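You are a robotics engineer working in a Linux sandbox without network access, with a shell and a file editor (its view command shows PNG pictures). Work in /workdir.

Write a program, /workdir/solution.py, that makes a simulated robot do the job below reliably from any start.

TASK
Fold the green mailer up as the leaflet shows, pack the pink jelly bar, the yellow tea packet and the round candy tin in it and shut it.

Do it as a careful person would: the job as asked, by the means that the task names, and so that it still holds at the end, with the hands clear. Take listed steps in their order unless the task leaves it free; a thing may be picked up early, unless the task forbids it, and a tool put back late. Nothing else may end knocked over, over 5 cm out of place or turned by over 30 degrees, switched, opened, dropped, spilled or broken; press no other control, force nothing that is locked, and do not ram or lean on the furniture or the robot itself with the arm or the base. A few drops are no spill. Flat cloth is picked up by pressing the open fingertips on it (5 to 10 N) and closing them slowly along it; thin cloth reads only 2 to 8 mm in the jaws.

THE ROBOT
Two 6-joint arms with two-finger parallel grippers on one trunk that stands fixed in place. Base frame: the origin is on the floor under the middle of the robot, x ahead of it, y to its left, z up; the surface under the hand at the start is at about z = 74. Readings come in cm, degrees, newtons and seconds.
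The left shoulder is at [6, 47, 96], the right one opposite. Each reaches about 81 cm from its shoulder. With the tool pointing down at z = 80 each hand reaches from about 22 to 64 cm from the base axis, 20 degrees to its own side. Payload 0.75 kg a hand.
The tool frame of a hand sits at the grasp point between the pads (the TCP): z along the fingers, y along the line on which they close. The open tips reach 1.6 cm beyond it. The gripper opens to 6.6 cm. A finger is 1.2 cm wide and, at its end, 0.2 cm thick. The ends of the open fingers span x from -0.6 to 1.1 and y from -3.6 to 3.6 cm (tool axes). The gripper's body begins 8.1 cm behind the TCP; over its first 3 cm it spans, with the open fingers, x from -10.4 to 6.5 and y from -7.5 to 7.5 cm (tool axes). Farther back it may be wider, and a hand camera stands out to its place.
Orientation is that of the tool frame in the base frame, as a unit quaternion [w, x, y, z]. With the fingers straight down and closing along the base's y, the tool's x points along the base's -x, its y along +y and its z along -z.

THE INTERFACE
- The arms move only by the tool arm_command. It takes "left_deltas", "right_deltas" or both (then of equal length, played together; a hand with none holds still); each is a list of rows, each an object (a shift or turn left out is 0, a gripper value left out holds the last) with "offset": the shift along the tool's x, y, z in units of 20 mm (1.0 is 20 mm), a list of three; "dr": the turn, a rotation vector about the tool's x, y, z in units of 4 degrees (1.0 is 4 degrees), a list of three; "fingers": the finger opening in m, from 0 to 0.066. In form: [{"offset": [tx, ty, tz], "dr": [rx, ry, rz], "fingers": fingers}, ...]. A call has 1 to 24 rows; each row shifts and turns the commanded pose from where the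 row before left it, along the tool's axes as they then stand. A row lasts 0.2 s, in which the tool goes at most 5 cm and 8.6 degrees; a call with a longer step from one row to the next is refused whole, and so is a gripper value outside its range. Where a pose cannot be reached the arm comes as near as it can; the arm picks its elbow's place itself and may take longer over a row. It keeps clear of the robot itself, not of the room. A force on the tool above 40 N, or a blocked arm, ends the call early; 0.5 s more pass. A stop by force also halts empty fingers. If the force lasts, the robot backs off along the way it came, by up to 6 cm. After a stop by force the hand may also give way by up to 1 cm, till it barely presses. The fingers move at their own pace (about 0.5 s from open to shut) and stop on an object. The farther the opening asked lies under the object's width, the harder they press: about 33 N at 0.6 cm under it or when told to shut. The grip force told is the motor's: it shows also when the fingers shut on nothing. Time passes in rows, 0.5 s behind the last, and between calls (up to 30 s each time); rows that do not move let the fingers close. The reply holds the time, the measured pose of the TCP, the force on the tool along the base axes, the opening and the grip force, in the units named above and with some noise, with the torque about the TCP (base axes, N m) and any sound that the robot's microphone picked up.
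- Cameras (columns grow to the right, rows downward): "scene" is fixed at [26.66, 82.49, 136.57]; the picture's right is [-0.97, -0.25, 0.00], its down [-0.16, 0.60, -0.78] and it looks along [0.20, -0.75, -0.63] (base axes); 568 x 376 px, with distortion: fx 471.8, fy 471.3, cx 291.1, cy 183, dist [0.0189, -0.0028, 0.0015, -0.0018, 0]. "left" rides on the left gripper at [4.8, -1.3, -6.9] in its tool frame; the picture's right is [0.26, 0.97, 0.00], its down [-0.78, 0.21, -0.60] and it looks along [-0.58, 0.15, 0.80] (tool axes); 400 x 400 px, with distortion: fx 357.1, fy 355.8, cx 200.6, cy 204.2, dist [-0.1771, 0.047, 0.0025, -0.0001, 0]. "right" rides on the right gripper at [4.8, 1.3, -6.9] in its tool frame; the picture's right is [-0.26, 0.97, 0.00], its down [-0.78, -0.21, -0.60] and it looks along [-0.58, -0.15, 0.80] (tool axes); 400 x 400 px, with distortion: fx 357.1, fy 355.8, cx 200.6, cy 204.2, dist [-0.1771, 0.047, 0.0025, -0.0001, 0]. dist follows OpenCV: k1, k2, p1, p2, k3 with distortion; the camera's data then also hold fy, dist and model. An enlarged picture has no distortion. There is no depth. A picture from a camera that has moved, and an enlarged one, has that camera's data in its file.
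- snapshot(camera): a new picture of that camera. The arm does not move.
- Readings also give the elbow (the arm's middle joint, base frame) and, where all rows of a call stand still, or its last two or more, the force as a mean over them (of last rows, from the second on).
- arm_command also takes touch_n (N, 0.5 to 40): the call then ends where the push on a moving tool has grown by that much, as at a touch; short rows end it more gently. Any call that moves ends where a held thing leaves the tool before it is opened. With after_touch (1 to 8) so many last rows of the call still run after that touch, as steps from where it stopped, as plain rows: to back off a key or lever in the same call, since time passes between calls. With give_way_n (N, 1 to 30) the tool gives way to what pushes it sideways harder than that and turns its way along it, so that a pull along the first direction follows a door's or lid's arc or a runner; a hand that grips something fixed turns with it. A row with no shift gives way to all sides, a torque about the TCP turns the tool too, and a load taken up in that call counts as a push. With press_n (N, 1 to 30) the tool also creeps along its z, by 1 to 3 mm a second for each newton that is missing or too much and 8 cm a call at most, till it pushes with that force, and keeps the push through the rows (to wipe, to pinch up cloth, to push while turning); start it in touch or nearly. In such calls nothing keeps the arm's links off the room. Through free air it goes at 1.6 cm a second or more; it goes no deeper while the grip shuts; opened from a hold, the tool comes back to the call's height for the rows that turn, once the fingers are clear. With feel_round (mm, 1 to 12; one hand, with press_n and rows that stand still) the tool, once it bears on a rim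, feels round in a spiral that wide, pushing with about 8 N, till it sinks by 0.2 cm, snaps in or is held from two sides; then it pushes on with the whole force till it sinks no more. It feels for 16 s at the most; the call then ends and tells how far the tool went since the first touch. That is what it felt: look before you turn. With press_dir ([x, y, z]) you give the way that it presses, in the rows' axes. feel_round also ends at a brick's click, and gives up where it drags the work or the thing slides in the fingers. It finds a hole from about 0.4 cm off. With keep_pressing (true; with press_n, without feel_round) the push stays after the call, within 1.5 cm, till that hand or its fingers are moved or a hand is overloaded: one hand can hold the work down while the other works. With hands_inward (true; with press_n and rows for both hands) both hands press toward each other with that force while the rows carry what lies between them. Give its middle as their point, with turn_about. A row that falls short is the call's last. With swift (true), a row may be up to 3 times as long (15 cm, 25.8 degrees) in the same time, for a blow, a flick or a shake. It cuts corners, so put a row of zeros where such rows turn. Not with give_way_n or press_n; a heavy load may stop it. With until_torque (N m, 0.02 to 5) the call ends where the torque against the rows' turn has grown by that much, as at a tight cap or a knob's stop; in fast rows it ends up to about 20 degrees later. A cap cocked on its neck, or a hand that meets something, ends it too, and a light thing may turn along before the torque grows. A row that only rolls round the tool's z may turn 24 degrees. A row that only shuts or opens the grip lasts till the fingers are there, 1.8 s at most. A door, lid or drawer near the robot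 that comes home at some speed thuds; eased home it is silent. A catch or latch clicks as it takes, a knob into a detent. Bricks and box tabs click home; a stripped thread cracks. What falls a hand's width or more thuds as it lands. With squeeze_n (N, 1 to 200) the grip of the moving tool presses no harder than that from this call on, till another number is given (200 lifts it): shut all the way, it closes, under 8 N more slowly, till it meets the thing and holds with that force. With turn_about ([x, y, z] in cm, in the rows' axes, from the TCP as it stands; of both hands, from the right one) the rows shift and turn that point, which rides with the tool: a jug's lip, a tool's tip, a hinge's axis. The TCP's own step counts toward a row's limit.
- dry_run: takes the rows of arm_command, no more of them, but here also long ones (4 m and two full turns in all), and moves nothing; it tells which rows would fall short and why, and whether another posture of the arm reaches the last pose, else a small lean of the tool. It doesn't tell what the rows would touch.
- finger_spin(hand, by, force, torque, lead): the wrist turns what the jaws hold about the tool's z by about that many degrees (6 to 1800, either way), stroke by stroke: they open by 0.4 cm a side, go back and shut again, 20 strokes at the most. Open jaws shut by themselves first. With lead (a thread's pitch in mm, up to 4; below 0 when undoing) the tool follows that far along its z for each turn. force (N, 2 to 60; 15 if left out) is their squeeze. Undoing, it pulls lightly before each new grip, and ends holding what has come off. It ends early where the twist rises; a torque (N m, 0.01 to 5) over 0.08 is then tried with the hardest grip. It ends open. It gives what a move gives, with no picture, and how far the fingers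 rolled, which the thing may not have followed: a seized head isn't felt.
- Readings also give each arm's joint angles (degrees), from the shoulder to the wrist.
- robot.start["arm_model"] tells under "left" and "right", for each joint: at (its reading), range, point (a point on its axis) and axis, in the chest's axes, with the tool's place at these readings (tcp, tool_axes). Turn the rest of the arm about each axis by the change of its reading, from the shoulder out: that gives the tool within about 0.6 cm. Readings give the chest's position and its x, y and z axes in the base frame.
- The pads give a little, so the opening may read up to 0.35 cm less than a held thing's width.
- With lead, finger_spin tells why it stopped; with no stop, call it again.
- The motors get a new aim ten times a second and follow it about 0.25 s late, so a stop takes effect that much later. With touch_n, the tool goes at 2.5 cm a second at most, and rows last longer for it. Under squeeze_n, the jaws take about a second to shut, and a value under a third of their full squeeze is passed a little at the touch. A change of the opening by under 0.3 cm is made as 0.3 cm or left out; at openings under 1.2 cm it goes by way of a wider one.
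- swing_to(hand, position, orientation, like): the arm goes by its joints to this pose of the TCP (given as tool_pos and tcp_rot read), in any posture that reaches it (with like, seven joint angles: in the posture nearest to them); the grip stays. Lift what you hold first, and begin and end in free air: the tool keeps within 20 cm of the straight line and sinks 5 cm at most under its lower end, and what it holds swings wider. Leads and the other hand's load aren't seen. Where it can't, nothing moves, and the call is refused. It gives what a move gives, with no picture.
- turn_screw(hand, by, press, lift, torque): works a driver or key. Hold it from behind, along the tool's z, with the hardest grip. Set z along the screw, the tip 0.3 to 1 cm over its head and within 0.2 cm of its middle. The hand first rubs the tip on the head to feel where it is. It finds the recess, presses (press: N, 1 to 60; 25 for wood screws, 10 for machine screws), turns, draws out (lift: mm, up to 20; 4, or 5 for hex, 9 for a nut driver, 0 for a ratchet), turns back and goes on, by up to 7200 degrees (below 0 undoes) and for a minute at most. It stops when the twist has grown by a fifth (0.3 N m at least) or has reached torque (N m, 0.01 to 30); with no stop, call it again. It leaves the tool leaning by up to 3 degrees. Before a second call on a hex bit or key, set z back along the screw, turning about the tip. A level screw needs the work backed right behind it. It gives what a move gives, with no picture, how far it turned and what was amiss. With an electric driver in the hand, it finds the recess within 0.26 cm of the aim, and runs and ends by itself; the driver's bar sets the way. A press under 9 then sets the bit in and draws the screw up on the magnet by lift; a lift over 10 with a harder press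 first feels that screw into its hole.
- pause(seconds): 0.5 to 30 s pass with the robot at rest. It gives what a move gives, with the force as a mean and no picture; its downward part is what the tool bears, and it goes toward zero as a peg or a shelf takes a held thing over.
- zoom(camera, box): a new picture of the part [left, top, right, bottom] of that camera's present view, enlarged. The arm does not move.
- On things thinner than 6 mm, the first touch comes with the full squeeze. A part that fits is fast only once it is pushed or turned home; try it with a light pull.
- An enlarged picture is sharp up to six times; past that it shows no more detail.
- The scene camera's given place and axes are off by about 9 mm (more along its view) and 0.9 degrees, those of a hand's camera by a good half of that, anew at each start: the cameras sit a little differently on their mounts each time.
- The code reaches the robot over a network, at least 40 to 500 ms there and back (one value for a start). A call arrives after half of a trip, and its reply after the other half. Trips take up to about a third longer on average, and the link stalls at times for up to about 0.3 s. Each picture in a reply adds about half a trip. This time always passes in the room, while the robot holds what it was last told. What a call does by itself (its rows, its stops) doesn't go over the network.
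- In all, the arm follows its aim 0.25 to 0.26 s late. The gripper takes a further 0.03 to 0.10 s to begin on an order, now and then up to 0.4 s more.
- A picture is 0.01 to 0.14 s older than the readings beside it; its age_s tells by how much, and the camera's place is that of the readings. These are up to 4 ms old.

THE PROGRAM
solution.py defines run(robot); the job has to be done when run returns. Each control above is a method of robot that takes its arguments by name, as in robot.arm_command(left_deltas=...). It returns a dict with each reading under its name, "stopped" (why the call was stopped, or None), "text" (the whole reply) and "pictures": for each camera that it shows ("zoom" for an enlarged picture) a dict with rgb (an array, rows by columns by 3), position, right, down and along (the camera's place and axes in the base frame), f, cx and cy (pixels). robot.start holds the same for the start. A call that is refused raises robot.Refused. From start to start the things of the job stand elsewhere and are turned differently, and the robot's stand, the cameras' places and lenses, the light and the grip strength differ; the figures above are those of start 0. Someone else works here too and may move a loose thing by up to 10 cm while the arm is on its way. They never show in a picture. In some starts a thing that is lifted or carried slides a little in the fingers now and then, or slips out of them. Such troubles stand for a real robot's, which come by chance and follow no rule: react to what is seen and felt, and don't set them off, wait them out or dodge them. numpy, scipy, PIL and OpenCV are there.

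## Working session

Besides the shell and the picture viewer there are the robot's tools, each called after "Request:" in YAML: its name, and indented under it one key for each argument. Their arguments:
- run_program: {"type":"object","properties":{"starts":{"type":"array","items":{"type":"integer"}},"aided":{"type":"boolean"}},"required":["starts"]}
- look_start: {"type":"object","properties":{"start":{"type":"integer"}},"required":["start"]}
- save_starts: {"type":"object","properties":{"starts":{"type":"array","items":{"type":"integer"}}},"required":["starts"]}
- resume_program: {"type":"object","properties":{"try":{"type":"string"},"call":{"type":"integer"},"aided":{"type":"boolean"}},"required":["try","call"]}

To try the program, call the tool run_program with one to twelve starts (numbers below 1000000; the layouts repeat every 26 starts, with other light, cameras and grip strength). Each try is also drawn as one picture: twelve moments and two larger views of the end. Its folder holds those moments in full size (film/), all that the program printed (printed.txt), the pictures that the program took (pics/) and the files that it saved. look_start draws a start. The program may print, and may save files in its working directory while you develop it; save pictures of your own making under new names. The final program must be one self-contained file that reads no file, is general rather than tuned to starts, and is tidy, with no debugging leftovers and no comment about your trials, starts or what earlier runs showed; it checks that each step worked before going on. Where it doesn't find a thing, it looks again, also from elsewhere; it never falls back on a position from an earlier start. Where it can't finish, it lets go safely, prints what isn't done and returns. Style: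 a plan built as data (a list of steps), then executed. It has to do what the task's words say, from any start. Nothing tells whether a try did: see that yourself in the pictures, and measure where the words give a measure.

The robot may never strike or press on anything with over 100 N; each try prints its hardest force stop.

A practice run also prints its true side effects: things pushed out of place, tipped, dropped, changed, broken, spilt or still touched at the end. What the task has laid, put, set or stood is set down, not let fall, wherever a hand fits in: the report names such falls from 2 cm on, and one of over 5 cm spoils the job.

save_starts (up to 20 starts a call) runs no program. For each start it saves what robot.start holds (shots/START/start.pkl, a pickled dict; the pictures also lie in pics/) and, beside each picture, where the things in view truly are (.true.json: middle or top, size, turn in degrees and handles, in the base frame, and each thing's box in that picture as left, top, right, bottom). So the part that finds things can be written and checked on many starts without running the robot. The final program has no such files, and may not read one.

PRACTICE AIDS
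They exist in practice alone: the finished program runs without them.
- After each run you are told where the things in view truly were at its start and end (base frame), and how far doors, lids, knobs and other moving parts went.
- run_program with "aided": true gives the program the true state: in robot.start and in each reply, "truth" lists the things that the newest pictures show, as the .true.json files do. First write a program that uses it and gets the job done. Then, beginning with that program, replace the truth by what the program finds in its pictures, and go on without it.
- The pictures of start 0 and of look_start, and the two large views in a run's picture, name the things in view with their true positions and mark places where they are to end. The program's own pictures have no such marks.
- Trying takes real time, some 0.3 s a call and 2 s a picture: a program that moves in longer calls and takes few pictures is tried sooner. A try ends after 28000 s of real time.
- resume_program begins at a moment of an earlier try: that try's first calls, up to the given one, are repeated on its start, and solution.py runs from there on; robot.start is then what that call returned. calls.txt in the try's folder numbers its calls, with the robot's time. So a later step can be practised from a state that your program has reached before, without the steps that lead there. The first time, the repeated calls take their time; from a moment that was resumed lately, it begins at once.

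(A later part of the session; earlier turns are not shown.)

Request:
run_program:
  starts: [138,139,140,141,142,143,144,145,147,148]
  aided: true

```text
start 138: the program ran to its end; ended at 897 s after 453 calls; force stops 0; side effects: none; picture: runs/087_start138/film.png
truly, at the start (base frame, cm): green mailer middle [39.0, 9.5, 74.1], turned -73.0 degrees; pink jelly bar middle [44.4, -27.5, 75.8], turned -73.0 degrees; green mailer inside top [39.4, 9.6, 74.3], turned -73.0 degrees; yellow tea packet middle [51.7, -25.3, 75.8], turned -73.0 degrees; round candy tin middle [36.3, -29.9, 75.8], turned -73.0 degrees; green mailer front wall middle [31.4, 7.1, 74.1], turned to -0.0 degrees (shut 90.0, open 0.0); green mailer right front ear middle [34.6, -2.6, 74.1], turned to -0.0 degrees (shut 90.0, open 0.0); green mailer left front ear middle [28.4, 16.9, 74.1], turned to -0.0 degrees (shut 90.0, open 0.0); green mailer right outer wall middle [42.4, -1.2, 74.1], turned to -0.0 degrees (shut 90.0, open 0.0); green mailer right wall top middle [43.4, -4.3, 74.1], turned to -0.0 degrees (shut 90.0, open 0.0); preserves board middle [43.8, -27.7, 74.4], turned -73.0 degrees; green mailer left outer wall middle [35.7, 20.2, 74.1], turned to -0.0 degrees (shut 90.0, open 0.0); green mailer right inner wall middle [44.3, -7.3, 74.1], turned to -0.0 degrees (shut 90.0, open 0.0); green mailer back wall middle [46.7, 11.9, 74.1], turned to -0.0 degrees (shut 90.0, open 0.0); green mailer left wall top middle [34.7, 23.3, 74.1], turned to -0.0 degrees (shut 90.0, open 0.0); green mailer right back ear middle [49.7, 2.1, 74.1], turned to 0.0 degrees (shut 90.0, open 0.0)
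truly, at the end (base frame, cm): green mailer middle [38.4, 5.4, 74.1], turned -61.0 degrees; preserves board middle [43.8, -27.7, 74.4], turned -73.0 degrees; green mailer right wall top middle [42.2, -1.7, 80.0], turned to 80.7 degrees (shut 90.0, open 0.0); green mailer right outer wall middle [42.4, -2.0, 77.1], turned to 89.6 degrees (shut 90.0, open 0.0); green mailer right inner wall middle [42.0, -1.3, 77.2], turned to 98.5 degrees (shut 90.0, open 0.0); green mailer front wall middle [33.8, 2.9, 77.0], turned to 89.2 degrees (shut 90.0, open 0.0); green mailer tuck flap middle [34.1, 3.0, 76.9], turned to 88.0 degrees (shut 90.0, open 0.0); green mailer lid middle [38.4, 5.4, 79.7], turned to 91.5 degrees (shut 90.0, open 0.0); green mailer left wall top middle [34.5, 12.4, 80.0], turned to 78.8 degrees (shut 90.0, open 0.0)
truly, parts that move: green mailer front wall turns from 90 (shut) to 0 (open) degrees: -0 at the start, -0 to 125.3 on the way, 89.2 at the end; green mailer right front ear turns from 90 (shut) to 0 (open) degrees: -0 at the start, -0 to 170.5 on the way, 89.4 at the end; green mailer left front ear turns from 90 (shut) to 0 (open) degrees: -0 at the start, -0 to 170.3 on the way, 89.5 at the end; green mailer right outer wall turns from 90 (shut) to 0 (open) degrees: -0 at the start, -0.9 to 90.4 on the way, 89.6 at the end; green mailer right wall top turns from 90 (shut) to 0 (open) degrees: -0 at the start, -0.6 to 99.1 on the way, 80.7 at the end; green mailer left outer wall turns from 90 (shut) to 0 (open) degrees: -0 at the start, -0.7 to 90.4 on the way, 89.6 at the end; green mailer right inner wall turns from 90 (shut) to 0 (open) degrees: -0 at the start, -0 to 112.1 on the way, 98.5 at the end; green mailer back wall turns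 from 90 (shut) to 0 (open) degrees: -0 at the start, -0 to 155.6 on the way, 91.2 at the end

start 139: the program ran to its end; ended at 1108 s after 545 calls; force stops 0; side effects: none; picture: runs/087_start139/film.png
truly, at the start (base frame, cm): green mailer middle [32.5, 19.3, 74.1], turned -84.0 degrees; pink jelly bar middle [39.1, -17.3, 75.8], turned 88.0 degrees; green mailer inside top [32.9, 19.4, 74.3], turned -84.0 degrees; yellow tea packet middle [31.5, -17.0, 75.8], turned 88.0 degrees; round candy tin middle [47.5, -17.7, 75.8], turned 88.0 degrees; preserves board middle [39.7, -17.4, 74.4], turned 88.0 degrees; green mailer right inner wall middle [34.2, 1.8, 74.1], turned to -0.0 degrees (shut 90.0, open 0.0); green mailer right wall top middle [33.9, 4.9, 74.1], turned to -0.0 degrees (shut 90.0, open 0.0); green mailer right outer wall middle [33.5, 8.1, 74.1], turned to -0.0 degrees (shut 90.0, open 0.0); green mailer right front ear middle [25.6, 8.4, 74.1], turned to -0.0 degrees (shut 90.0, open 0.0); green mailer right back ear middle [41.3, 9.9, 74.1], turned to 0.0 degrees (shut 90.0, open 0.0); green mailer front wall middle [24.5, 18.6, 74.1], turned to -0.0 degrees (shut 90.0, open 0.0); green mailer back wall middle [40.5, 20.1, 74.1], turned to -0.0 degrees (shut 90.0, open 0.0); green mailer right lid wing middle [49.3, 11.6, 74.1], turned to 0.0 degrees (shut 90.0, open 0.0); green mailer left outer wall middle [31.4, 30.5, 74.1], turned to -0.0 degrees (shut 90.0, open 0.0); green mailer left front ear middle [23.6, 28.8, 74.1], turned to -0.0 degrees (shut 90.0, open 0.0)
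truly, at the end (base frame, cm): green mailer middle [42.8, 2.4, 74.1], turned -46.0 degrees; pink jelly bar middle [39.1, -17.3, 75.8], turned 87.0 degrees; green mailer inside top [43.1, 2.7, 74.3], turned -46.0 degrees; yellow tea packet middle [31.5, -17.0, 75.8], turned 88.0 degrees; round candy tin middle [47.5, -17.7, 75.8], turned 88.0 degrees; preserves board middle [39.7, -17.4, 74.4], turned 88.0 degrees; napkin middle [36.1, 72.0, 75.6], its own corners [[27.4, 76.1, 74.5], [38.9, 80.6, 74.6], [41.9, 65.7, 77.3], [34.6, 62.8, 74.4]], 37% lying open; green mailer front wall middle [39.1, -1.1, 77.0], turned to 89.8 degrees (shut 90.0, open 0.0); green mailer right wall top middle [48.3, -3.4, 80.0], turned to 80.8 degrees (shut 90.0, open 0.0); green mailer right inner wall middle [48.1, -3.1, 77.2], turned to 98.4 degrees (shut 90.0, open 0.0); green mailer right outer wall middle [48.6, -3.6, 77.1], turned to 89.6 degrees (shut 90.0, open 0.0); green mailer right lid wing middle [53.6, -0.1, 84.9], turned to 0.4 degrees (shut 90.0, open 0.0); green mailer left front ear middle [35.1, 6.2, 76.9], turned to 88.9 degrees (shut 90.0, open 0.0); green mailer left lid wing middle [40.5, 13.1, 84.9], turned to 10.2 degrees (shut 90.0, open 0.0); green mailer tuck flap middle [48.3, 7.7, 92.2], turned to -0.7 degrees (shut 90.0, open 0.0); green mailer lid middle [47.2, 6.7, 84.8], turned to -11.8 degrees (shut 90.0, open 0.0)
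truly, parts that move: green mailer right inner wall turns from 90 (shut) to 0 (open) degrees: -0 at the start, -0 to 110.4 on the way, 98.4 at the end; green mailer right wall top turns from 90 (shut) to 0 (open) degrees: -0 at the start, -0.6 to 99.1 on the way, 80.8 at the end; green mailer right outer wall turns from 90 (shut) to 0 (open) degrees: -0 at the start, -0.4 to 90.4 on the way, 89.6 at the end; green mailer right front ear turns from 90 (shut) to 0 (open) degrees: -0 at the start, -0.5 to 170.9 on the way, 89.4 at the end; green mailer right back ear turns from 90 (shut) to 0 (open) degrees: 0 at the start, -53.5 to 165.7 on the way, 89.5 at the end; green mailer front wall turns from 90 (shut) to 0 (open) degrees: -0 at the start, -0 to 133.3 on the way, 89.8 at the end; green mailer back wall turns from 90 (shut) to 0 (open) degrees: -0 at the start, -0 to 155.7 on the way, 90.3 at the end; green mailer right lid wing turns from 90 (shut) to 0 (open) degrees: 0 at the start, 0 to 0.5 on the way, 0.4 at the end

start 140: the program ran to its end; ended at 1046 s after 460 calls; force stops 0; side effects: none; picture: runs/087_start140/film.png
truly, at the start (base frame, cm): green mailer middle [30.9, 19.2, 74.1], turned -100.0 degrees; pink jelly bar middle [37.1, -17.4, 75.8], turned -93.0 degrees; green mailer inside top [31.3, 19.1, 74.3], turned -100.0 degrees; yellow tea packet middle [44.7, -17.8, 75.8], turned -93.0 degrees; round candy tin middle [28.7, -17.1, 75.8], turned -93.0 degrees; preserves board middle [36.5, -17.4, 74.4], turned -93.0 degrees; green mailer right inner wall middle [27.7, 1.8, 74.1], turned to -0.0 degrees (shut 90.0, open 0.0); green mailer back wall middle [38.8, 17.7, 74.1], turned to -0.0 degrees (shut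 90.0, open 0.0); green mailer right outer wall middle [28.9, 8.1, 74.1], turned to -0.0 degrees (shut 90.0, open 0.0); green mailer right back ear middle [36.9, 7.7, 74.1], turned to 0.0 degrees (shut 90.0, open 0.0); green mailer front wall middle [23.0, 20.6, 74.1], turned to -0.0 degrees (shut 90.0, open 0.0); green mailer right wall top middle [28.3, 4.9, 74.1], turned to -0.0 degrees (shut 90.0, open 0.0); green mailer right front ear middle [21.3, 10.5, 74.1], turned to -0.0 degrees (shut 90.0, open 0.0); green mailer lid middle [46.6, 16.3, 74.1], turned to -0.0 degrees (shut 90.0, open 0.0); green mailer left outer wall middle [32.9, 30.3, 74.1], turned to -0.0 degrees (shut 90.0, open 0.0); green mailer left back ear middle [40.5, 27.8, 74.1], turned to 0.0 degrees (shut 90.0, open 0.0)
truly, at the end (base frame, cm): preserves board middle [36.4, -17.4, 74.4], turned -93.0 degrees; napkin middle [41.1, 72.0, 75.6], its own corners [[32.4, 76.1, 74.5], [43.9, 80.6, 74.6], [46.9, 65.7, 77.3], [39.6, 62.8, 74.4]], 37% lying open; green mailer right wall top middle [41.7, -2.2, 80.0], turned to 80.9 degrees (shut 90.0, open 0.0); green mailer right outer wall middle [41.8, -2.5, 77.1], turned to 89.6 degrees (shut 90.0, open 0.0); green mailer right inner wall middle [41.5, -1.9, 77.2], turned to 98.3 degrees (shut 90.0, open 0.0); green mailer front wall middle [33.2, 2.1, 77.0], turned to 89.2 degrees (shut 90.0, open 0.0); green mailer tuck flap middle [33.4, 2.3, 76.9], turned to 88.2 degrees (shut 90.0, open 0.0); green mailer lid middle [37.7, 4.7, 79.7], turned to 91.3 degrees (shut 90.0, open 0.0); green mailer left wall top middle [33.7, 11.7, 80.0], turned to 79.9 degrees (shut 90.0, open 0.0)
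truly, parts that move: green mailer right inner wall turns from 90 (shut) to 0 (open) degrees: -0 at the start, -0 to 111 on the way, 98.3 at the end; green mailer back wall turns from 90 (shut) to 0 (open) degrees: -0 at the start, -0 to 156 on the way, 91.3 at the end; green mailer right outer wall turns from 90 (shut) to 0 (open) degrees: -0 at the start, -0.8 to 90.4 on the way, 89.6 at the end; green mailer right back ear turns from 90 (shut) to 0 (open) degrees: 0 at the start, -57.1 to 166.7 on the way, 89.5 at the end; green mailer front wall turns from 90 (shut) to 0 (open) degrees: -0 at the start, -0 to 138 on the way, 89.2 at the end; green mailer right wall top turns from 90 (shut) to 0 (open) degrees: -0 at the start, -0.7 to 98.7 on the way, 80.9 at the end; green mailer right front ear turns from 90 (shut) to 0 (open) degrees: -0 at the start, -5 to 170.8 on the way, 89.4 at the end; green mailer lid turns from 90 (shut) to 0 (open) degrees: -0 at the start, -36.7 to 91.4 on the way, 91.3 at the end

start 141: the program ran to its end; ended at 1020 s after 507 calls; force stops 1, the hardest at 40 N; side effects: none; picture: runs/087_start141/film.png
truly, at the start (base frame, cm): green mailer middle [36.6, 8.9, 74.1], turned -84.0 degrees; pink jelly bar middle [42.1, -27.7, 75.8], turned -12.0 degrees; green mailer inside top [37.0, 9.0, 74.3], turned -84.0 degrees; yellow tea packet middle [43.6, -20.3, 75.8], turned -12.0 degrees; round candy tin middle [40.4, -35.9, 75.8], turned -12.0 degrees; preserves board middle [42.0, -28.3, 74.4], turned -12.0 degrees; green mailer front wall middle [28.6, 8.1, 74.1], turned to -0.0 degrees (shut 90.0, open 0.0); green mailer right front ear middle [29.8, -2.1, 74.1], turned to -0.0 degrees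 (shut 90.0, open 0.0); green mailer right inner wall middle [38.4, -8.6, 74.1], turned to -0.0 degrees (shut 90.0, open 0.0); green mailer right outer wall middle [37.7, -2.3, 74.1], turned to -0.0 degrees (shut 90.0, open 0.0); green mailer left front ear middle [27.7, 18.3, 74.1], turned to -0.0 degrees (shut 90.0, open 0.0); green mailer right wall top middle [38.0, -5.5, 74.1], turned to -0.0 degrees (shut 90.0, open 0.0); green mailer left outer wall middle [35.5, 20.1, 74.1], turned to -0.0 degrees (shut 90.0, open 0.0); green mailer back wall middle [44.6, 9.7, 74.1], turned to -0.0 degrees (shut 90.0, open 0.0); green mailer right back ear middle [45.5, -0.5, 74.1], turned to 0.0 degrees (shut 90.0, open 0.0); green mailer left wall top middle [35.2, 23.3, 74.1], turned to -0.0 degrees (shut 90.0, open 0.0)
truly, at the end (base frame, cm): green mailer middle [36.1, 3.0, 74.1], turned -60.0 degrees; preserves board middle [42.0, -28.3, 74.4], turned -12.0 degrees; green mailer right wall top middle [40.2, -3.9, 80.0], turned to 78.7 degrees (shut 90.0, open 0.0); green mailer right outer wall middle [40.3, -4.2, 77.1], turned to 89.6 degrees (shut 90.0, open 0.0); green mailer right inner wall middle [40.0, -3.6, 77.3], turned to 100.4 degrees (shut 90.0, open 0.0); green mailer front wall middle [31.7, 0.4, 77.0], turned to 89.2 degrees (shut 90.0, open 0.0); green mailer tuck flap middle [31.9, 0.5, 77.0], turned to 88.2 degrees (shut 90.0, open 0.0); green mailer lid middle [36.2, 3.0, 79.7], turned to 91.3 degrees (shut 90.0, open 0.0); green mailer back wall middle [40.5, 5.6, 77.1], turned to 91.2 degrees (shut 90.0, open 0.0); green mailer left wall top middle [32.1, 9.9, 80.0], turned to 79.7 degrees (shut 90.0, open 0.0)
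truly, parts that move: green mailer front wall turns from 90 (shut) to 0 (open) degrees: -0 at the start, -0 to 137.3 on the way, 89.2 at the end; green mailer right front ear turns from 90 (shut) to 0 (open) degrees: -0 at the start, -6.5 to 170 on the way, 89.5 at the end; green mailer right inner wall turns from 90 (shut) to 0 (open) degrees: -0 at the start, -0.1 to 111 on the way, 100.4 at the end; green mailer right outer wall turns from 90 (shut) to 0 (open) degrees: -0 at the start, -0.3 to 90.4 on the way, 89.6 at the end; green mailer left front ear turns from 90 (shut) to 0 (open) degrees: -0 at the start, -6.5 to 169.2 on the way, 89.4 at the end; green mailer right wall top turns from 90 (shut) to 0 (open) degrees: -0 at the start, -0.7 to 98.8 on the way, 78.7 at the end; green mailer left outer wall turns from 90 (shut) to 0 (open) degrees: -0 at the start, -0.2 to 90.4 on the way, 89.6 at the end; green mailer back wall turns from 90 (shut) to 0 (open) degrees: -0 at the start, -0 to 155.1 on the way, 91.2 at the end

start 142: the program ran to its end; ended at 1043 s after 506 calls; force stops 0; side effects: none; picture: runs/087_start142/film.png
truly, at the start (base frame, cm): green mailer middle [32.1, 24.5, 74.1], turned -94.0 degrees; pink jelly bar middle [38.0, -12.9, 75.8], turned -115.0 degrees; green mailer inside top [32.5, 24.5, 74.3], turned -94.0 degrees; yellow tea packet middle [44.9, -16.0, 75.8], turned -115.0 degrees; round candy tin middle [30.4, -9.4, 75.8], turned -115.0 degrees; preserves board middle [37.5, -12.6, 74.4], turned -115.0 degrees; green mailer right inner wall middle [30.7, 6.9, 74.1], turned to -0.0 degrees (shut 90.0, open 0.0); green mailer right wall top middle [31.0, 10.0, 74.1], turned to -0.0 degrees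 (shut 90.0, open 0.0); green mailer back wall middle [40.1, 23.9, 74.1], turned to -0.0 degrees (shut 90.0, open 0.0); green mailer left back ear middle [40.7, 34.1, 74.1], turned to 0.0 degrees (shut 90.0, open 0.0); green mailer lid middle [48.0, 23.3, 74.1], turned to -0.0 degrees (shut 90.0, open 0.0); green mailer right outer wall middle [31.2, 13.3, 74.1], turned to -0.0 degrees (shut 90.0, open 0.0); green mailer left lid wing middle [48.7, 32.5, 74.1], turned to 0.0 degrees (shut 90.0, open 0.0); green mailer left outer wall middle [32.9, 35.7, 74.1], turned to -0.0 degrees (shut 90.0, open 0.0); green mailer right front ear middle [23.4, 14.9, 74.1], turned to -0.0 degrees (shut 90.0, open 0.0); green mailer right back ear middle [39.2, 13.7, 74.1], turned to 0.0 degrees (shut 90.0, open 0.0)
truly, at the end (base frame, cm): preserves board middle [37.5, -12.6, 74.4], turned -115.0 degrees; green mailer right wall top middle [43.0, 0.8, 80.0], turned to 81.1 degrees (shut 90.0, open 0.0); green mailer right outer wall middle [43.2, 0.5, 77.1], turned to 89.6 degrees (shut 90.0, open 0.0); green mailer right inner wall middle [42.9, 1.1, 77.2], turned to 98.1 degrees (shut 90.0, open 0.0); green mailer left wall top middle [35.5, 14.9, 80.0], turned to 79.7 degrees (shut 90.0, open 0.0); green mailer left outer wall middle [35.3, 15.2, 77.1], turned to 89.6 degrees (shut 90.0, open 0.0); green mailer front wall middle [34.7, 5.4, 77.0], turned to 89.2 degrees (shut 90.0, open 0.0); green mailer tuck flap middle [34.9, 5.6, 76.9], turned to 88.1 degrees (shut 90.0, open 0.0); green mailer left inner wall middle [35.6, 14.6, 77.3], turned to 99.4 degrees (shut 90.0, open 0.0); green mailer left lid wing middle [36.0, 14.2, 77.6], turned to 92.7 degrees (shut 90.0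, open 0.0); green mailer lid middle [39.3, 7.9, 79.7], turned to 91.5 degrees (shut 90.0, open 0.0)
truly, parts that move: green mailer right inner wall turns from 90 (shut) to 0 (open) degrees: -0 at the start, -0 to 109.7 on the way, 98.1 at the end; green mailer right wall top turns from 90 (shut) to 0 (open) degrees: -0 at the start, -0.6 to 98.9 on the way, 81.1 at the end; green mailer back wall turns from 90 (shut) to 0 (open) degrees: -0 at the start, -0 to 153.6 on the way, 91.2 at the end; green mailer left back ear turns from 90 (shut) to 0 (open) degrees: 0 at the start, -27.9 to 168.6 on the way, 89.5 at the end; green mailer lid turns from 90 (shut) to 0 (open) degrees: -0 at the start, -34.5 to 91.5 on the way, 91.5 at the end; green mailer right outer wall turns from 90 (shut) to 0 (open) degrees: -0 at the start, -0.6 to 90.4 on the way, 89.6 at the end; green mailer left lid wing turns from 90 (shut) to 0 (open) degrees: 0 at the start, 0 to 172 on the way, 92.7 at the end; green mailer left outer wall turns from 90 (shut) to 0 (open) degrees: -0 at the start, -0 to 90.4 on the way, 89.6 at the end

start 143: the program ran to its end; ended at 1088 s after 477 calls; force stops 1, the hardest at 40 N; side effects: none; picture: runs/087_start143/film.png
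truly, at the start (base frame, cm): green mailer middle [33.6, 23.9, 74.1], turned -129.0 degrees; pink jelly bar middle [37.5, -11.3, 75.8], turned -63.0 degrees; green mailer inside top [33.9, 23.6, 74.3], turned -129.0 degrees; yellow tea packet middle [44.3, -7.9, 75.8], turned -63.0 degrees; round candy tin middle [30.0, -15.0, 75.8], turned -63.0 degrees; preserves board middle [36.9, -11.5, 74.4], turned -63.0 degrees; green mailer right lid wing middle [40.1, 6.6, 74.1], turned to 0.0 degrees (shut 90.0, open 0.0); green mailer right outer wall middle [26.5, 15.1, 74.1], turned to -0.0 degrees (shut 90.0, open 0.0); green mailer right back ear middle [33.3, 10.9, 74.1], turned to 0.0 degrees (shut 90.0, open 0.0); green mailer right wall top middle [24.5, 12.6, 74.1], turned to -0.0 degrees (shut 90.0, open 0.0); green mailer back wall middle [39.9, 18.8, 74.1], turned to -0.0 degrees (shut 90.0, open 0.0); green mailer right inner wall middle [22.5, 10.2, 74.1], turned to -0.0 degrees (shut 90.0, open 0.0); green mailer right front ear middle [21.0, 20.9, 74.1], turned to -0.0 degrees (shut 90.0, open 0.0); green mailer front wall middle [27.4, 28.9, 74.1], turned to -0.0 degrees (shut 90.0, open 0.0); green mailer lid middle [46.0, 13.8, 74.1], turned to -0.0 degrees (shut 90.0, open 0.0); green mailer left back ear middle [46.2, 26.8, 74.1], turned to 0.0 degrees (shut 90.0, open 0.0)
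truly, at the end (base frame, cm): preserves board middle [36.8, -11.6, 74.4], turned -63.0 degrees; green mailer left wall top middle [35.9, 20.8, 80.0], turned to 79.1 degrees (shut 90.0, open 0.0); green mailer left outer wall middle [35.8, 21.1, 77.1], turned to 89.6 degrees (shut 90.0, open 0.0); green mailer left inner wall middle [36.1, 20.5, 77.3], turned to 100.1 degrees (shut 90.0, open 0.0); green mailer left lid wing middle [36.4, 20.0, 77.6], turned to 93.1 degrees (shut 90.0, open 0.0); green mailer right front ear middle [39.9, 5.0, 76.9], turned to 89.4 degrees (shut 90.0, open 0.0); green mailer right wall top middle [42.6, 6.2, 80.0], turned to 81.7 degrees (shut 90.0, open 0.0); green mailer lid middle [39.3, 13.6, 79.7], turned to 91.4 degrees (shut 90.0, open 0.0)
truly, parts that move: green mailer right lid wing turns from 90 (shut) to 0 (open) degrees: 0 at the start, -5.1 to 172 on the way, 93.1 at the end; green mailer right outer wall turns from 90 (shut) to 0 (open) degrees: -0 at the start, -0.4 to 90.5 on the way, 89.6 at the end; green mailer right back ear turns from 90 (shut) to 0 (open) degrees: 0 at the start, -56.9 to 168.4 on the way, 89.5 at the end; green mailer right wall top turns from 90 (shut) to 0 (open) degrees: -0 at the start, -0.6 to 98.8 on the way, 81.7 at the end; green mailer back wall turns from 90 (shut) to 0 (open) degrees: -0 at the start, -0 to 155.2 on the way, 91.3 at the end; green mailer right inner wall turns from 90 (shut) to 0 (open) degrees: -0 at the start, -0.1 to 110.1 on the way, 97.5 at the end; green mailer right front ear turns from 90 (shut) to 0 (open) degrees: -0 at the start, -8.1 to 169.5 on the way, 89.4 at the end; green mailer front wall turns from 90 (shut) to 0 (open) degrees: -0 at the start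, -0 to 138.3 on the way, 89.1 at the end

start 144: the program ran to its end; ended at 1240 s after 481 calls; force stops 0; side effects: none; picture: runs/087_start144/film.png
truly, at the start (base frame, cm): green mailer middle [36.7, 11.2, 74.1], turned -81.0 degrees; pink jelly bar middle [44.5, -26.6, 75.8], turned 71.0 degrees; green mailer inside top [37.1, 11.3, 74.3], turned -81.0 degrees; yellow tea packet middle [37.4, -24.0, 75.8], turned 71.0 degrees; round candy tin middle [52.5, -29.4, 75.8], turned 71.0 degrees; preserves board middle [45.1, -26.8, 74.4], turned 71.0 degrees; green mailer front wall middle [28.7, 9.9, 74.1], turned to -0.0 degrees (shut 90.0, open 0.0); green mailer right front ear middle [30.5, -0.1, 74.1], turned to -0.0 degrees (shut 90.0, open 0.0); green mailer left front ear middle [27.2, 20.1, 74.1], turned to -0.0 degrees (shut 90.0, open 0.0); green mailer right outer wall middle [38.5, 0.1, 74.1], turned to -0.0 degrees (shut 90.0, open 0.0); green mailer left outer wall middle [34.8, 22.3, 74.1], turned to -0.0 degrees (shut 90.0, open 0.0); green mailer right wall top middle [39.0, -3.1, 74.1], turned to -0.0 degrees (shut 90.0, open 0.0); green mailer back wall middle [44.6, 12.5, 74.1], turned to -0.0 degrees (shut 90.0, open 0.0); green mailer left wall top middle [34.3, 25.5, 74.1], turned to -0.0 degrees (shut 90.0, open 0.0); green mailer right inner wall middle [39.5, -6.2, 74.1], turned to -0.0 degrees (shut 90.0, open 0.0); green mailer right back ear middle [46.1, 2.4, 74.1], turned to 0.0 degrees (shut 90.0, open 0.0)
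truly, at the end (base frame, cm): preserves board middle [45.1, -26.8, 74.4], turned 71.0 degrees; green mailer right wall top middle [39.8, -5.6, 80.0], turned to 80.3 degrees (shut 90.0, open 0.0); green mailer right outer wall middle [40.0, -5.8, 77.1], turned to 89.6 degrees (shut 90.0, open 0.0); green mailer right inner wall middle [39.7, -5.2, 77.2], turned to 98.9 degrees (shut 90.0, open 0.0); green mailer front wall middle [31.5, -0.9, 77.0], turned to 89.2 degrees (shut 90.0, open 0.0); green mailer tuck flap middle [31.7, -0.8, 76.9], turned to 88.2 degrees (shut 90.0, open 0.0); green mailer lid middle [36.1, 1.5, 79.7], turned to 91.4 degrees (shut 90.0, open 0.0); green mailer back wall middle [40.5, 3.9, 77.1], turned to 91.2 degrees (shut 90.0, open 0.0); green mailer left wall top middle [32.3, 8.6, 80.0], turned to 79.9 degrees (shut 90.0, open 0.0); green mailer left lid wing middle [32.8, 7.8, 77.6], turned to 94.0 degrees (shut 90.0, open 0.0); green mailer left inner wall middle [32.5, 8.3, 77.3], turned to 99.3 degrees (shut 90.0, open 0.0)
truly, parts that move: green mailer front wall turns from 90 (shut) to 0 (open) degrees: -0 at the start, -0 to 139.4 on the way, 89.2 at the end; green mailer right front ear turns from 90 (shut) to 0 (open) degrees: -0 at the start, -7.6 to 169 on the way, 89.4 at the end; green mailer left front ear turns from 90 (shut) to 0 (open) degrees: -0 at the start, -7.6 to 168.5 on the way, 89.4 at the end; green mailer right outer wall turns from 90 (shut) to 0 (open) degrees: -0 at the start, -0.7 to 90.4 on the way, 89.6 at the end; green mailer left outer wall turns from 90 (shut) to 0 (open) degrees: -0 at the start, -0 to 90.4 on the way, 89.6 at the end; green mailer right wall top turns from 90 (shut) to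 0 (open) degrees: -0 at the start, -0.8 to 99 on the way, 80.3 at the end; green mailer back wall turns from 90 (shut) to 0 (open) degrees: -0 at the start, -0 to 156.7 on the way, 91.2 at the end; green mailer left wall top turns from 90 (shut) to 0 (open) degrees: -0 at the start, -0.3 to 99.2 on the way, 79.9 at the end

start 145: the program ran to its end; ended at 950 s after 452 calls; force stops 0; side effects: none; picture: runs/087_start145/film.png
truly, at the start (base frame, cm): green mailer middle [30.5, 4.7, 74.1], turned -100.0 degrees; pink jelly bar middle [36.6, -24.5, 75.8], turned -90.0 degrees; green mailer inside top [30.9, 4.6, 74.3], turned -100.0 degrees; yellow tea packet middle [44.2, -24.5, 75.8], turned -90.0 degrees; round candy tin middle [28.2, -24.5, 75.8], turned -90.0 degrees; preserves board middle [36.0, -24.5, 74.4], turned -90.0 degrees; green mailer front wall middle [22.6, 6.1, 74.1], turned to -0.0 degrees (shut 90.0, open 0.0); green mailer right outer wall middle [28.5, -6.4, 74.1], turned to -0.0 degrees (shut 90.0, open 0.0); green mailer back wall middle [38.4, 3.3, 74.1], turned to -0.0 degrees (shut 90.0, open 0.0); green mailer right wall top middle [28.0, -9.6, 74.1], turned to -0.0 degrees (shut 90.0, open 0.0); green mailer right back ear middle [36.5, -6.8, 74.1], turned to 0.0 degrees (shut 90.0, open 0.0); green mailer right inner wall middle [27.4, -12.7, 74.1], turned to -0.0 degrees (shut 90.0, open 0.0); green mailer left outer wall middle [32.4, 15.8, 74.1], turned to -0.0 degrees (shut 90.0, open 0.0); green mailer left front ear middle [24.5, 16.1, 74.1], turned to -0.0 degrees (shut 90.0, open 0.0); green mailer left back ear middle [40.1, 13.4, 74.1], turned to 0.0 degrees (shut 90.0, open 0.0);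 green mailer lid middle [46.2, 1.9, 74.1], turned to -0.0 degrees (shut 90.0, open 0.0)
truly, at the end (base frame, cm): napkin middle [36.1, 62.0, 75.6], its own corners [[27.4, 66.1, 74.5], [38.9, 70.6, 74.6], [41.9, 55.7, 77.3], [34.6, 52.8, 74.4]], 37% lying open; preserves board middle [36.0, -24.5, 74.4], turned -90.0 degrees; green mailer right wall top middle [40.4, -5.5, 80.0], turned to 81.1 degrees (shut 90.0, open 0.0); green mailer right outer wall middle [40.6, -5.8, 77.1], turned to 89.6 degrees (shut 90.0, open 0.0); green mailer right inner wall middle [40.2, -5.2, 77.2], turned to 98.1 degrees (shut 90.0, open 0.0); green mailer front wall middle [31.9, -1.1, 77.0], turned to 89.3 degrees (shut 90.0, open 0.0); green mailer lid middle [36.5, 1.5, 79.7], turned to 91.5 degrees (shut 90.0, open 0.0); green mailer back wall middle [40.9, 4.0, 77.1], turned to 91.2 degrees (shut 90.0, open 0.0); green mailer left wall top middle [32.5, 8.4, 80.0], turned to 78.9 degrees (shut 90.0, open 0.0); green mailer left lid wing middle [33.0, 7.7, 77.6], turned to 91.6 degrees (shut 90.0, open 0.0); green mailer left inner wall middle [32.7, 8.1, 77.3], turned to 100.3 degrees (shut 90.0, open 0.0)
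truly, parts that move: green mailer front wall turns from 90 (shut) to 0 (open) degrees: -0 at the start, -0 to 135.9 on the way, 89.3 at the end; green mailer right outer wall turns from 90 (shut) to 0 (open) degrees: -0 at the start, -1 to 90.4 on the way, 89.6 at the end; green mailer back wall turns from 90 (shut) to 0 (open) degrees: -0 at the start, -1.9 to 156.5 on the way, 91.2 at the end; green mailer right wall top turns from 90 (shut) to 0 (open) degrees: -0 at the start, -0.7 to 99.2 on the way, 81.1 at the end; green mailer right back ear turns from 90 (shut) to 0 (open) degrees: 0 at the start, -55.3 to 166.7 on the way, 89.5 at the end; green mailer right inner wall turns from 90 (shut) to 0 (open) degrees: -0 at the start, -0 to 109.1 on the way, 98.1 at the end; green mailer left outer wall turns from 90 (shut) to 0 (open) degrees: -0 at the start, -0 to 90.4 on the way, 89.6 at the end; green mailer left front ear turns from 90 (shut) to 0 (open) degrees: -0 at the start, -1.7 to 172 on the way, 89.5 at the end

start 147: the program ran to its end; ended at 1023 s after 504 calls; force stops 0; side effects: none; picture: runs/087_start147/film.png
truly, at the start (base frame, cm): green mailer middle [32.2, 21.2, 74.1], turned -63.0 degrees; pink jelly bar middle [40.0, -9.1, 75.8], turned -85.0 degrees; green mailer inside top [32.6, 21.4, 74.3], turned -63.0 degrees; yellow tea packet middle [47.6, -8.5, 75.8], turned -85.0 degrees; round candy tin middle [31.6, -9.8, 75.8], turned -85.0 degrees; green mailer lid middle [46.4, 28.4, 74.1], turned to -0.0 degrees (shut 90.0, open 0.0); green mailer back wall middle [39.4, 24.8, 74.1], turned to -0.0 degrees (shut 90.0, open 0.0); green mailer tuck flap middle [53.1, 31.8, 74.1], turned to -0.0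 degrees (shut 90.0, open 0.0); green mailer left lid wing middle [42.3, 36.7, 74.1], turned to 0.0 degrees (shut 90.0, open 0.0); green mailer right lid wing middle [50.7, 20.1, 74.1], turned to 0.0 degrees (shut 90.0, open 0.0); green mailer left back ear middle [34.6, 33.9, 74.1], turned to 0.0 degrees (shut 90.0, open 0.0); green mailer right back ear middle [43.9, 15.6, 74.1], turned to 0.0 degrees (shut 90.0, open 0.0); preserves board middle [39.4, -9.2, 74.4], turned -85.0 degrees; green mailer left outer wall middle [27.1, 31.2, 74.1], turned to -0.0 degrees (shut 90.0, open 0.0); green mailer right outer wall middle [37.3, 11.1, 74.1], turned to -0.0 degrees (shut 90.0, open 0.0); green mailer right front ear middle [29.8, 8.5, 74.1], turned to -0.0 degrees (shut 90.0, open 0.0)
truly, at the end (base frame, cm): green mailer middle [38.7, 11.1, 74.1], turned -65.0 degrees; preserves board middle [39.4, -9.2, 74.4], turned -85.0 degrees; green mailer left wall top middle [35.3, 18.4, 80.0], turned to 79.4 degrees (shut 90.0, open 0.0); green mailer left outer wall middle [35.1, 18.7, 77.1], turned to 89.6 degrees (shut 90.0, open 0.0); green mailer left inner wall middle [35.4, 18.1, 77.3], turned to 99.8 degrees (shut 90.0, open 0.0); green mailer left lid wing middle [35.8, 17.6, 77.6], turned to 92.6 degrees (shut 90.0, open 0.0); green mailer right wall top middle [42.0, 3.9, 80.0], turned to 80.9 degrees (shut 90.0, open 0.0); green mailer right outer wall middle [42.2, 3.6, 77.1], turned to 89.6 degrees (shut 90.0, open 0.0); green mailer right inner wall middle [41.9, 4.2, 77.2], turned to 98.3 degrees (shut 90.0, open 0.0)
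truly, parts that move: green mailer lid turns from 90 (shut) to 0 (open) degrees: -0 at the start, -34.6 to 91.4 on the way, 91.4 at the end; green mailer back wall turns from 90 (shut) to 0 (open) degrees: -0 at the start, -0 to 154.4 on the way, 91.3 at the end; green mailer tuck flap turns from 90 (shut) to 0 (open) degrees: -0 at the start, -11.4 to 124.4 on the way, 88.2 at the end; green mailer left lid wing turns from 90 (shut) to 0 (open) degrees: 0 at the start, 0 to 172 on the way, 92.6 at the end; green mailer right lid wing turns from 90 (shut) to 0 (open) degrees: 0 at the start, -5.3 to 172 on the way, 92.3 at the end; green mailer left back ear turns from 90 (shut) to 0 (open) degrees: 0 at the start, -28.7 to 167.8 on the way, 89.5 at the end; green mailer right back ear turns from 90 (shut) to 0 (open) degrees: 0 at the start, -54.2 to 168.6 on the way, 89.5 at the end; green mailer left outer wall turns from 90 (shut) to 0 (open) degrees: -0 at the start, -0 to 90.4 on the way, 89.6 at the end

start 148: the program ran to its end; ended at 1068 s after 476 calls; force stops 1, the hardest at 40 N; side effects: none; picture: runs/087_start148/film.png
truly, at the start (base frame, cm): green mailer middle [36.4, 14.2, 74.1], turned -100.0 degrees; pink jelly bar middle [40.5, -18.9, 75.8], turned -83.0 degrees; green mailer inside top [36.7, 14.1, 74.3], turned -100.0 degrees; yellow tea packet middle [48.0, -18.1, 75.8], turned -83.0 degrees; round candy tin middle [32.1, -19.9, 75.8], turned -83.0 degrees; green mailer right outer wall middle [34.5, 3.1, 74.1], turned to -0.0 degrees (shut 90.0, open 0.0); green mailer front wall middle [28.5, 15.5, 74.1], turned to -0.0 degrees (shut 90.0, open 0.0); green mailer right front ear middle [26.8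, 5.4, 74.1], turned to -0.0 degrees (shut 90.0, open 0.0); green mailer right wall top middle [33.9, -0.1, 74.1], turned to -0.0 degrees (shut 90.0, open 0.0); green mailer back wall middle [44.3, 12.8, 74.1], turned to -0.0 degrees (shut 90.0, open 0.0); green mailer right back ear middle [42.4, 2.7, 74.1], turned to 0.0 degrees (shut 90.0, open 0.0); green mailer right inner wall middle [33.4, -3.2, 74.1], turned to -0.0 degrees (shut 90.0, open 0.0); green mailer left outer wall middle [38.3, 25.3, 74.1], turned to -0.0 degrees (shut 90.0, open 0.0); green mailer left front ear middle [30.3, 25.6, 74.1], turned to -0.0 degrees (shut 90.0, open 0.0); preserves board middle [39.9, -19.0, 74.4], turned -83.0 degrees; green mailer right lid wing middle [50.5, 2.3, 74.1], turned to 0.0 degrees (shut 90.0, open 0.0)
truly, at the end (base frame, cm): preserves board middle [39.9, -19.0, 74.4], turned -83.0 degrees; green mailer right wall top middle [42.7, -2.3, 80.0], turned to 80.7 degrees (shut 90.0, open 0.0); green mailer right outer wall middle [42.9, -2.6, 77.1], turned to 89.6 degrees (shut 90.0, open 0.0); green mailer right inner wall middle [42.5, -2.0, 77.2], turned to 98.5 degrees (shut 90.0, open 0.0); green mailer front wall middle [34.3, 2.3, 77.0], turned to 89.2 degrees (shut 90.0, open 0.0); green mailer tuck flap middle [34.6, 2.4, 76.9], turned to 88.1 degrees (shut 90.0, open 0.0); green mailer lid middle [38.9, 4.8, 79.7], turned to 91.4 degrees (shut 90.0, open 0.0); green mailer left wall top middle [35.0, 11.8, 80.0], turned to 79.5 degrees (shut 90.0, open 0.0)
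truly, parts that move: green mailer right outer wall turns from 90 (shut) to 0 (open) degrees: -0 at the start, -0.5 to 90.4 on the way, 89.6 at the end; green mailer front wall turns from 90 (shut) to 0 (open) degrees: -0 at the start, -0 to 128 on the way, 89.2 at the end; green mailer right front ear turns from 90 (shut) to 0 (open) degrees: -0 at the start, -1.1 to 168.7 on the way, 89.4 at the end; green mailer right wall top turns from 90 (shut) to 0 (open) degrees: -0 at the start, -0.7 to 99 on the way, 80.7 at the end; green mailer back wall turns from 90 (shut) to 0 (open) degrees: -0 at the start, -0 to 155 on the way, 91.2 at the end; green mailer right back ear turns from 90 (shut) to 0 (open) degrees: 0 at the start, -55.8 to 166.8 on the way, 89.5 at the end; green mailer right inner wall turns from 90 (shut) to 0 (open) degrees: -0 at the start, -0.1 to 108.7 on the way, 98.5 at the end; green mailer left outer wall turns from 90 (shut) to 0 (open) degrees: -0 at the start, -0 to 90.4 on the way, 89.6 at the end
```

```bash
cd /workdir && cp old/final_083.py solution.py; for d in runs/087*; do echo "## ${d##*/}"; grep -E 'GAP.*can|GAP[^t]*$|!|FAILED|^end|^20' $d/log.txt | sed "s/'//g" | cut -c1-150; done
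```

```text
## 087_start138
  GAP (jel, [0.9, 2.8, 1.2, 2.0], 0)
  GAP (jel, [1.0, 2.8, 1.2, 1.0], 0) (tea, [0.7, -3.0, 1.2, -1.0], 0) (can, [1.0, -0.2, 3.0, 66.0], 0)
20 [429] shut the lid x1 t=885 cpu=83 [38  5 28] l=93 fl=124
end [38.4, 5.4, 74.1] -61.0 t0 bw=92 fw=89 lwt=79 l=92 rbe=90 rfe=89 riw=98 rlw=93 row=90 rwt=81 tf=88
## 087_start139
  ! 301 Trouble(the left side wall has not clicked home) [roll_side]
  ! 343 Trouble(the left side wall has not clicked home) [roll_side]
  ! 384 Trouble(the left side wall has not clicked home) [roll_side]
  ! 422 Trouble(the left side wall has not clicked home) [roll_side]
  ! 463 Trouble(the left side wall has not clicked home) [roll_side]
  ! 501 Trouble(the left side wall has not clicked home) [roll_side]
  ! 539 Trouble(the left side wall has not clicked home) [roll_side]
11 [272] roll the left side wall in a FAILED t=1096 cpu=104 [43  2 44] lo=53 lt=52 li=54
end [42.8, 2.4, 74.1] -46.0 t0 bw=91 fw=90 lfe=89 llw=10 rbe=90 rfe=89 riw=98 row=90 rwt=81
## 087_start140
  GAP (jel, [0.9, 3.1, 1.2, 3.0], 0)
  GAP (jel, [0.9, 3.1, 1.2, 3.0], 0) (tea, [0.9, -2.5, 1.2, 0.0], 0) (can, [0.8, 0.4, 3.0, 45.0], 0)
20 [436] shut the lid x1 t=1032 cpu=85 [37  5 30] l=94 fl=106
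end [37.7, 4.7, 74.1] -60.0 t0 bw=92 fw=89 lwt=80 l=91 rbe=90 rfe=89 riw=98 rlw=93 row=90 rwt=81 tf=88
## 087_start141
  ! 75 Trouble(the front panel stands at 2 degrees) []
  ! 105 Trouble(the front panel stands at 2 degrees) []
  ! 138 Stopped(stopped in row 5 (left hand): the force on the tool passed its limit at 40 N (the readings are from after the stop); the commanded pos
  ! 294 Trouble(the right outer panel stands at 77 degrees) []
  GAP (jel, [1.0, 2.8, 1.2, 3.0], 0)
  GAP (jel, [0.9, 2.9, 1.2, 2.0], 0) (tea, [1.0, -2.9, 1.2, -1.0], 0) (can, [1.2, 0.0, 3.0, -47.0], 0)
20 [483] shut the lid x1 t=1008 cpu=100 [36  3 30] l=95 fl=124
end [36.1, 3.0, 74.1] -60.0 t0 bw=91 fw=89 l=91 rbe=90 rfe=90 riw=100 rlw=92 row=90 rwt=79 tf=88
## 087_start142
  ! 85 Trouble(the front panel stands at 15 degrees) []
  GAP (jel, [1.0, 3.2, 1.2, 1.0], 0) (can, [-18.7, -2.9, 1.8, 27.0], 0)
  GAP (jel, [1.0, 3.2, 1.2, 0.0], 0) (tea, [0.7, -2.6, 1.2, -1.0], 0) (can, [-18.6, -2.7, 1.8, 26.0], 0)
  GAP (jel, [0.9, 3.2, 1.2, 0.0], 0) (tea, [0.6, -2.6, 1.2, -1.0], 0) (can, [0.8, 0.2, 3.0, 6.0], 0)
20 [482] shut the lid x1 t=1031 cpu=101 [39  8 28] l=93 fl=124
end [39.2, 7.9, 74.1] -62.0 t0 bw=91 fw=89 lbe=90 low=90 lwt=80 rfe=89 riw=98 rlw=92 row=90 rwt=81
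## 087_start143
  ! 101 Stopped(stopped in row 5 (right hand): the force on the tool passed its limit at 40 N (the readings are from after the stop); the commanded po
  GAP (jel, [0.9, 3.2, 1.2, 2.0], 0)
  GAP (jel, [0.9, 3.2, 1.2, 2.0], 0) (tea, [0.8, -2.5, 1.2, 0.0], 0) (can, [0.6, 0.4, 3.0, -83.0], 0)
20 [453] shut the lid x1 t=1074 cpu=91 [39 14 24] l=94 fl=124
end [39.3, 13.5, 74.1] -66.0 t0 bw=92 fw=88 lbe=90 lfe=90 liw=100 llw=93 low=90 lwt=79 l=91 rfe=89 rwt=82
## 087_start144
  ! 76 Trouble(the front panel stands at 13 degrees) []
  ! 264 Trouble(the right outer panel stands at 76 degrees) []
  GAP (jel, [0.9, 2.9, 1.2, 2.0], 0)
  GAP (jel, [0.9, 3.0, 1.2, 2.0], 0) (tea, [0.8, -2.6, 1.2, 0.0], 0) (can, [0.7, 0.2, 3.0, -9.0], 0)
20 [457] shut the lid x1 t=1224 cpu=94 [37  2 28] l=93 fl=124
end [36.1, 1.5, 74.1] -62.0 t0 bw=91 fw=89 l=91 rbe=90 rfe=89 riw=99 rlw=94 row=90 rwt=80 tf=88
## 087_start145
  GAP (jel, [1.0, 2.7, 1.2, 1.0], 0)
  GAP (jel, [0.9, 2.7, 1.2, 2.0], 0) (tea, [1.4, -2.8, 1.2, 0.0], 0) (can, [1.1, 0.1, 3.0, 50.0], 0)
20 [428] shut the lid x1 t=937 cpu=84 [36  1 29] l=92 fl=106
end [36.5, 1.4, 74.1] -60.0 t0 bw=92 fw=89 l=92 rbe=90 rfe=89 riw=98 rlw=91 row=90 rwt=81 tf=88
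## 087_start147
  GAP (jel, [1.0, 3.1, 1.2, 2.0], 0)
  GAP (jel, [1.0, 3.1, 1.2, 2.0], 0) (tea, [0.8, -2.5, 1.2, -1.0], 0) (can, [0.8, 0.4, 3.0, 54.0], 0)
20 [481] shut the lid x1 t=1011 cpu=100 [39 11 25] l=94 fl=88
end [38.7, 11.1, 74.1] -65.0 t0 bw=92 fw=89 lbe=90 lfe=90 liw=100 llw=93 low=90 lwt=79 rfe=89 row=90 rwt=81
## 087_start148
  ! 85 Trouble(the front panel stands at 10 degrees) []
  ! 118 Stopped(stopped in row 5 (left hand): the force on the tool passed its limit at 40 N (the readings are from after the stop); the commanded pos
  GAP (jel, [0.9, 2.9, 1.2, 3.0], 0)
  GAP (jel, [0.9, 2.9, 1.2, 3.0], 0) (tea, [1.0, -2.9, 1.2, -1.0], 0) (can, [1.1, -0.1, 3.0, 57.0], 0)
20 [452] shut the lid x1 t=1054 cpu=96 [38  5 29] l=94 fl=106
end [38.9, 4.7, 74.1] -61.0 t0 bw=91 fw=89 lwt=80 l=91 rbe=90 riw=98 rlw=92 row=90 rwt=81 tf=88
```

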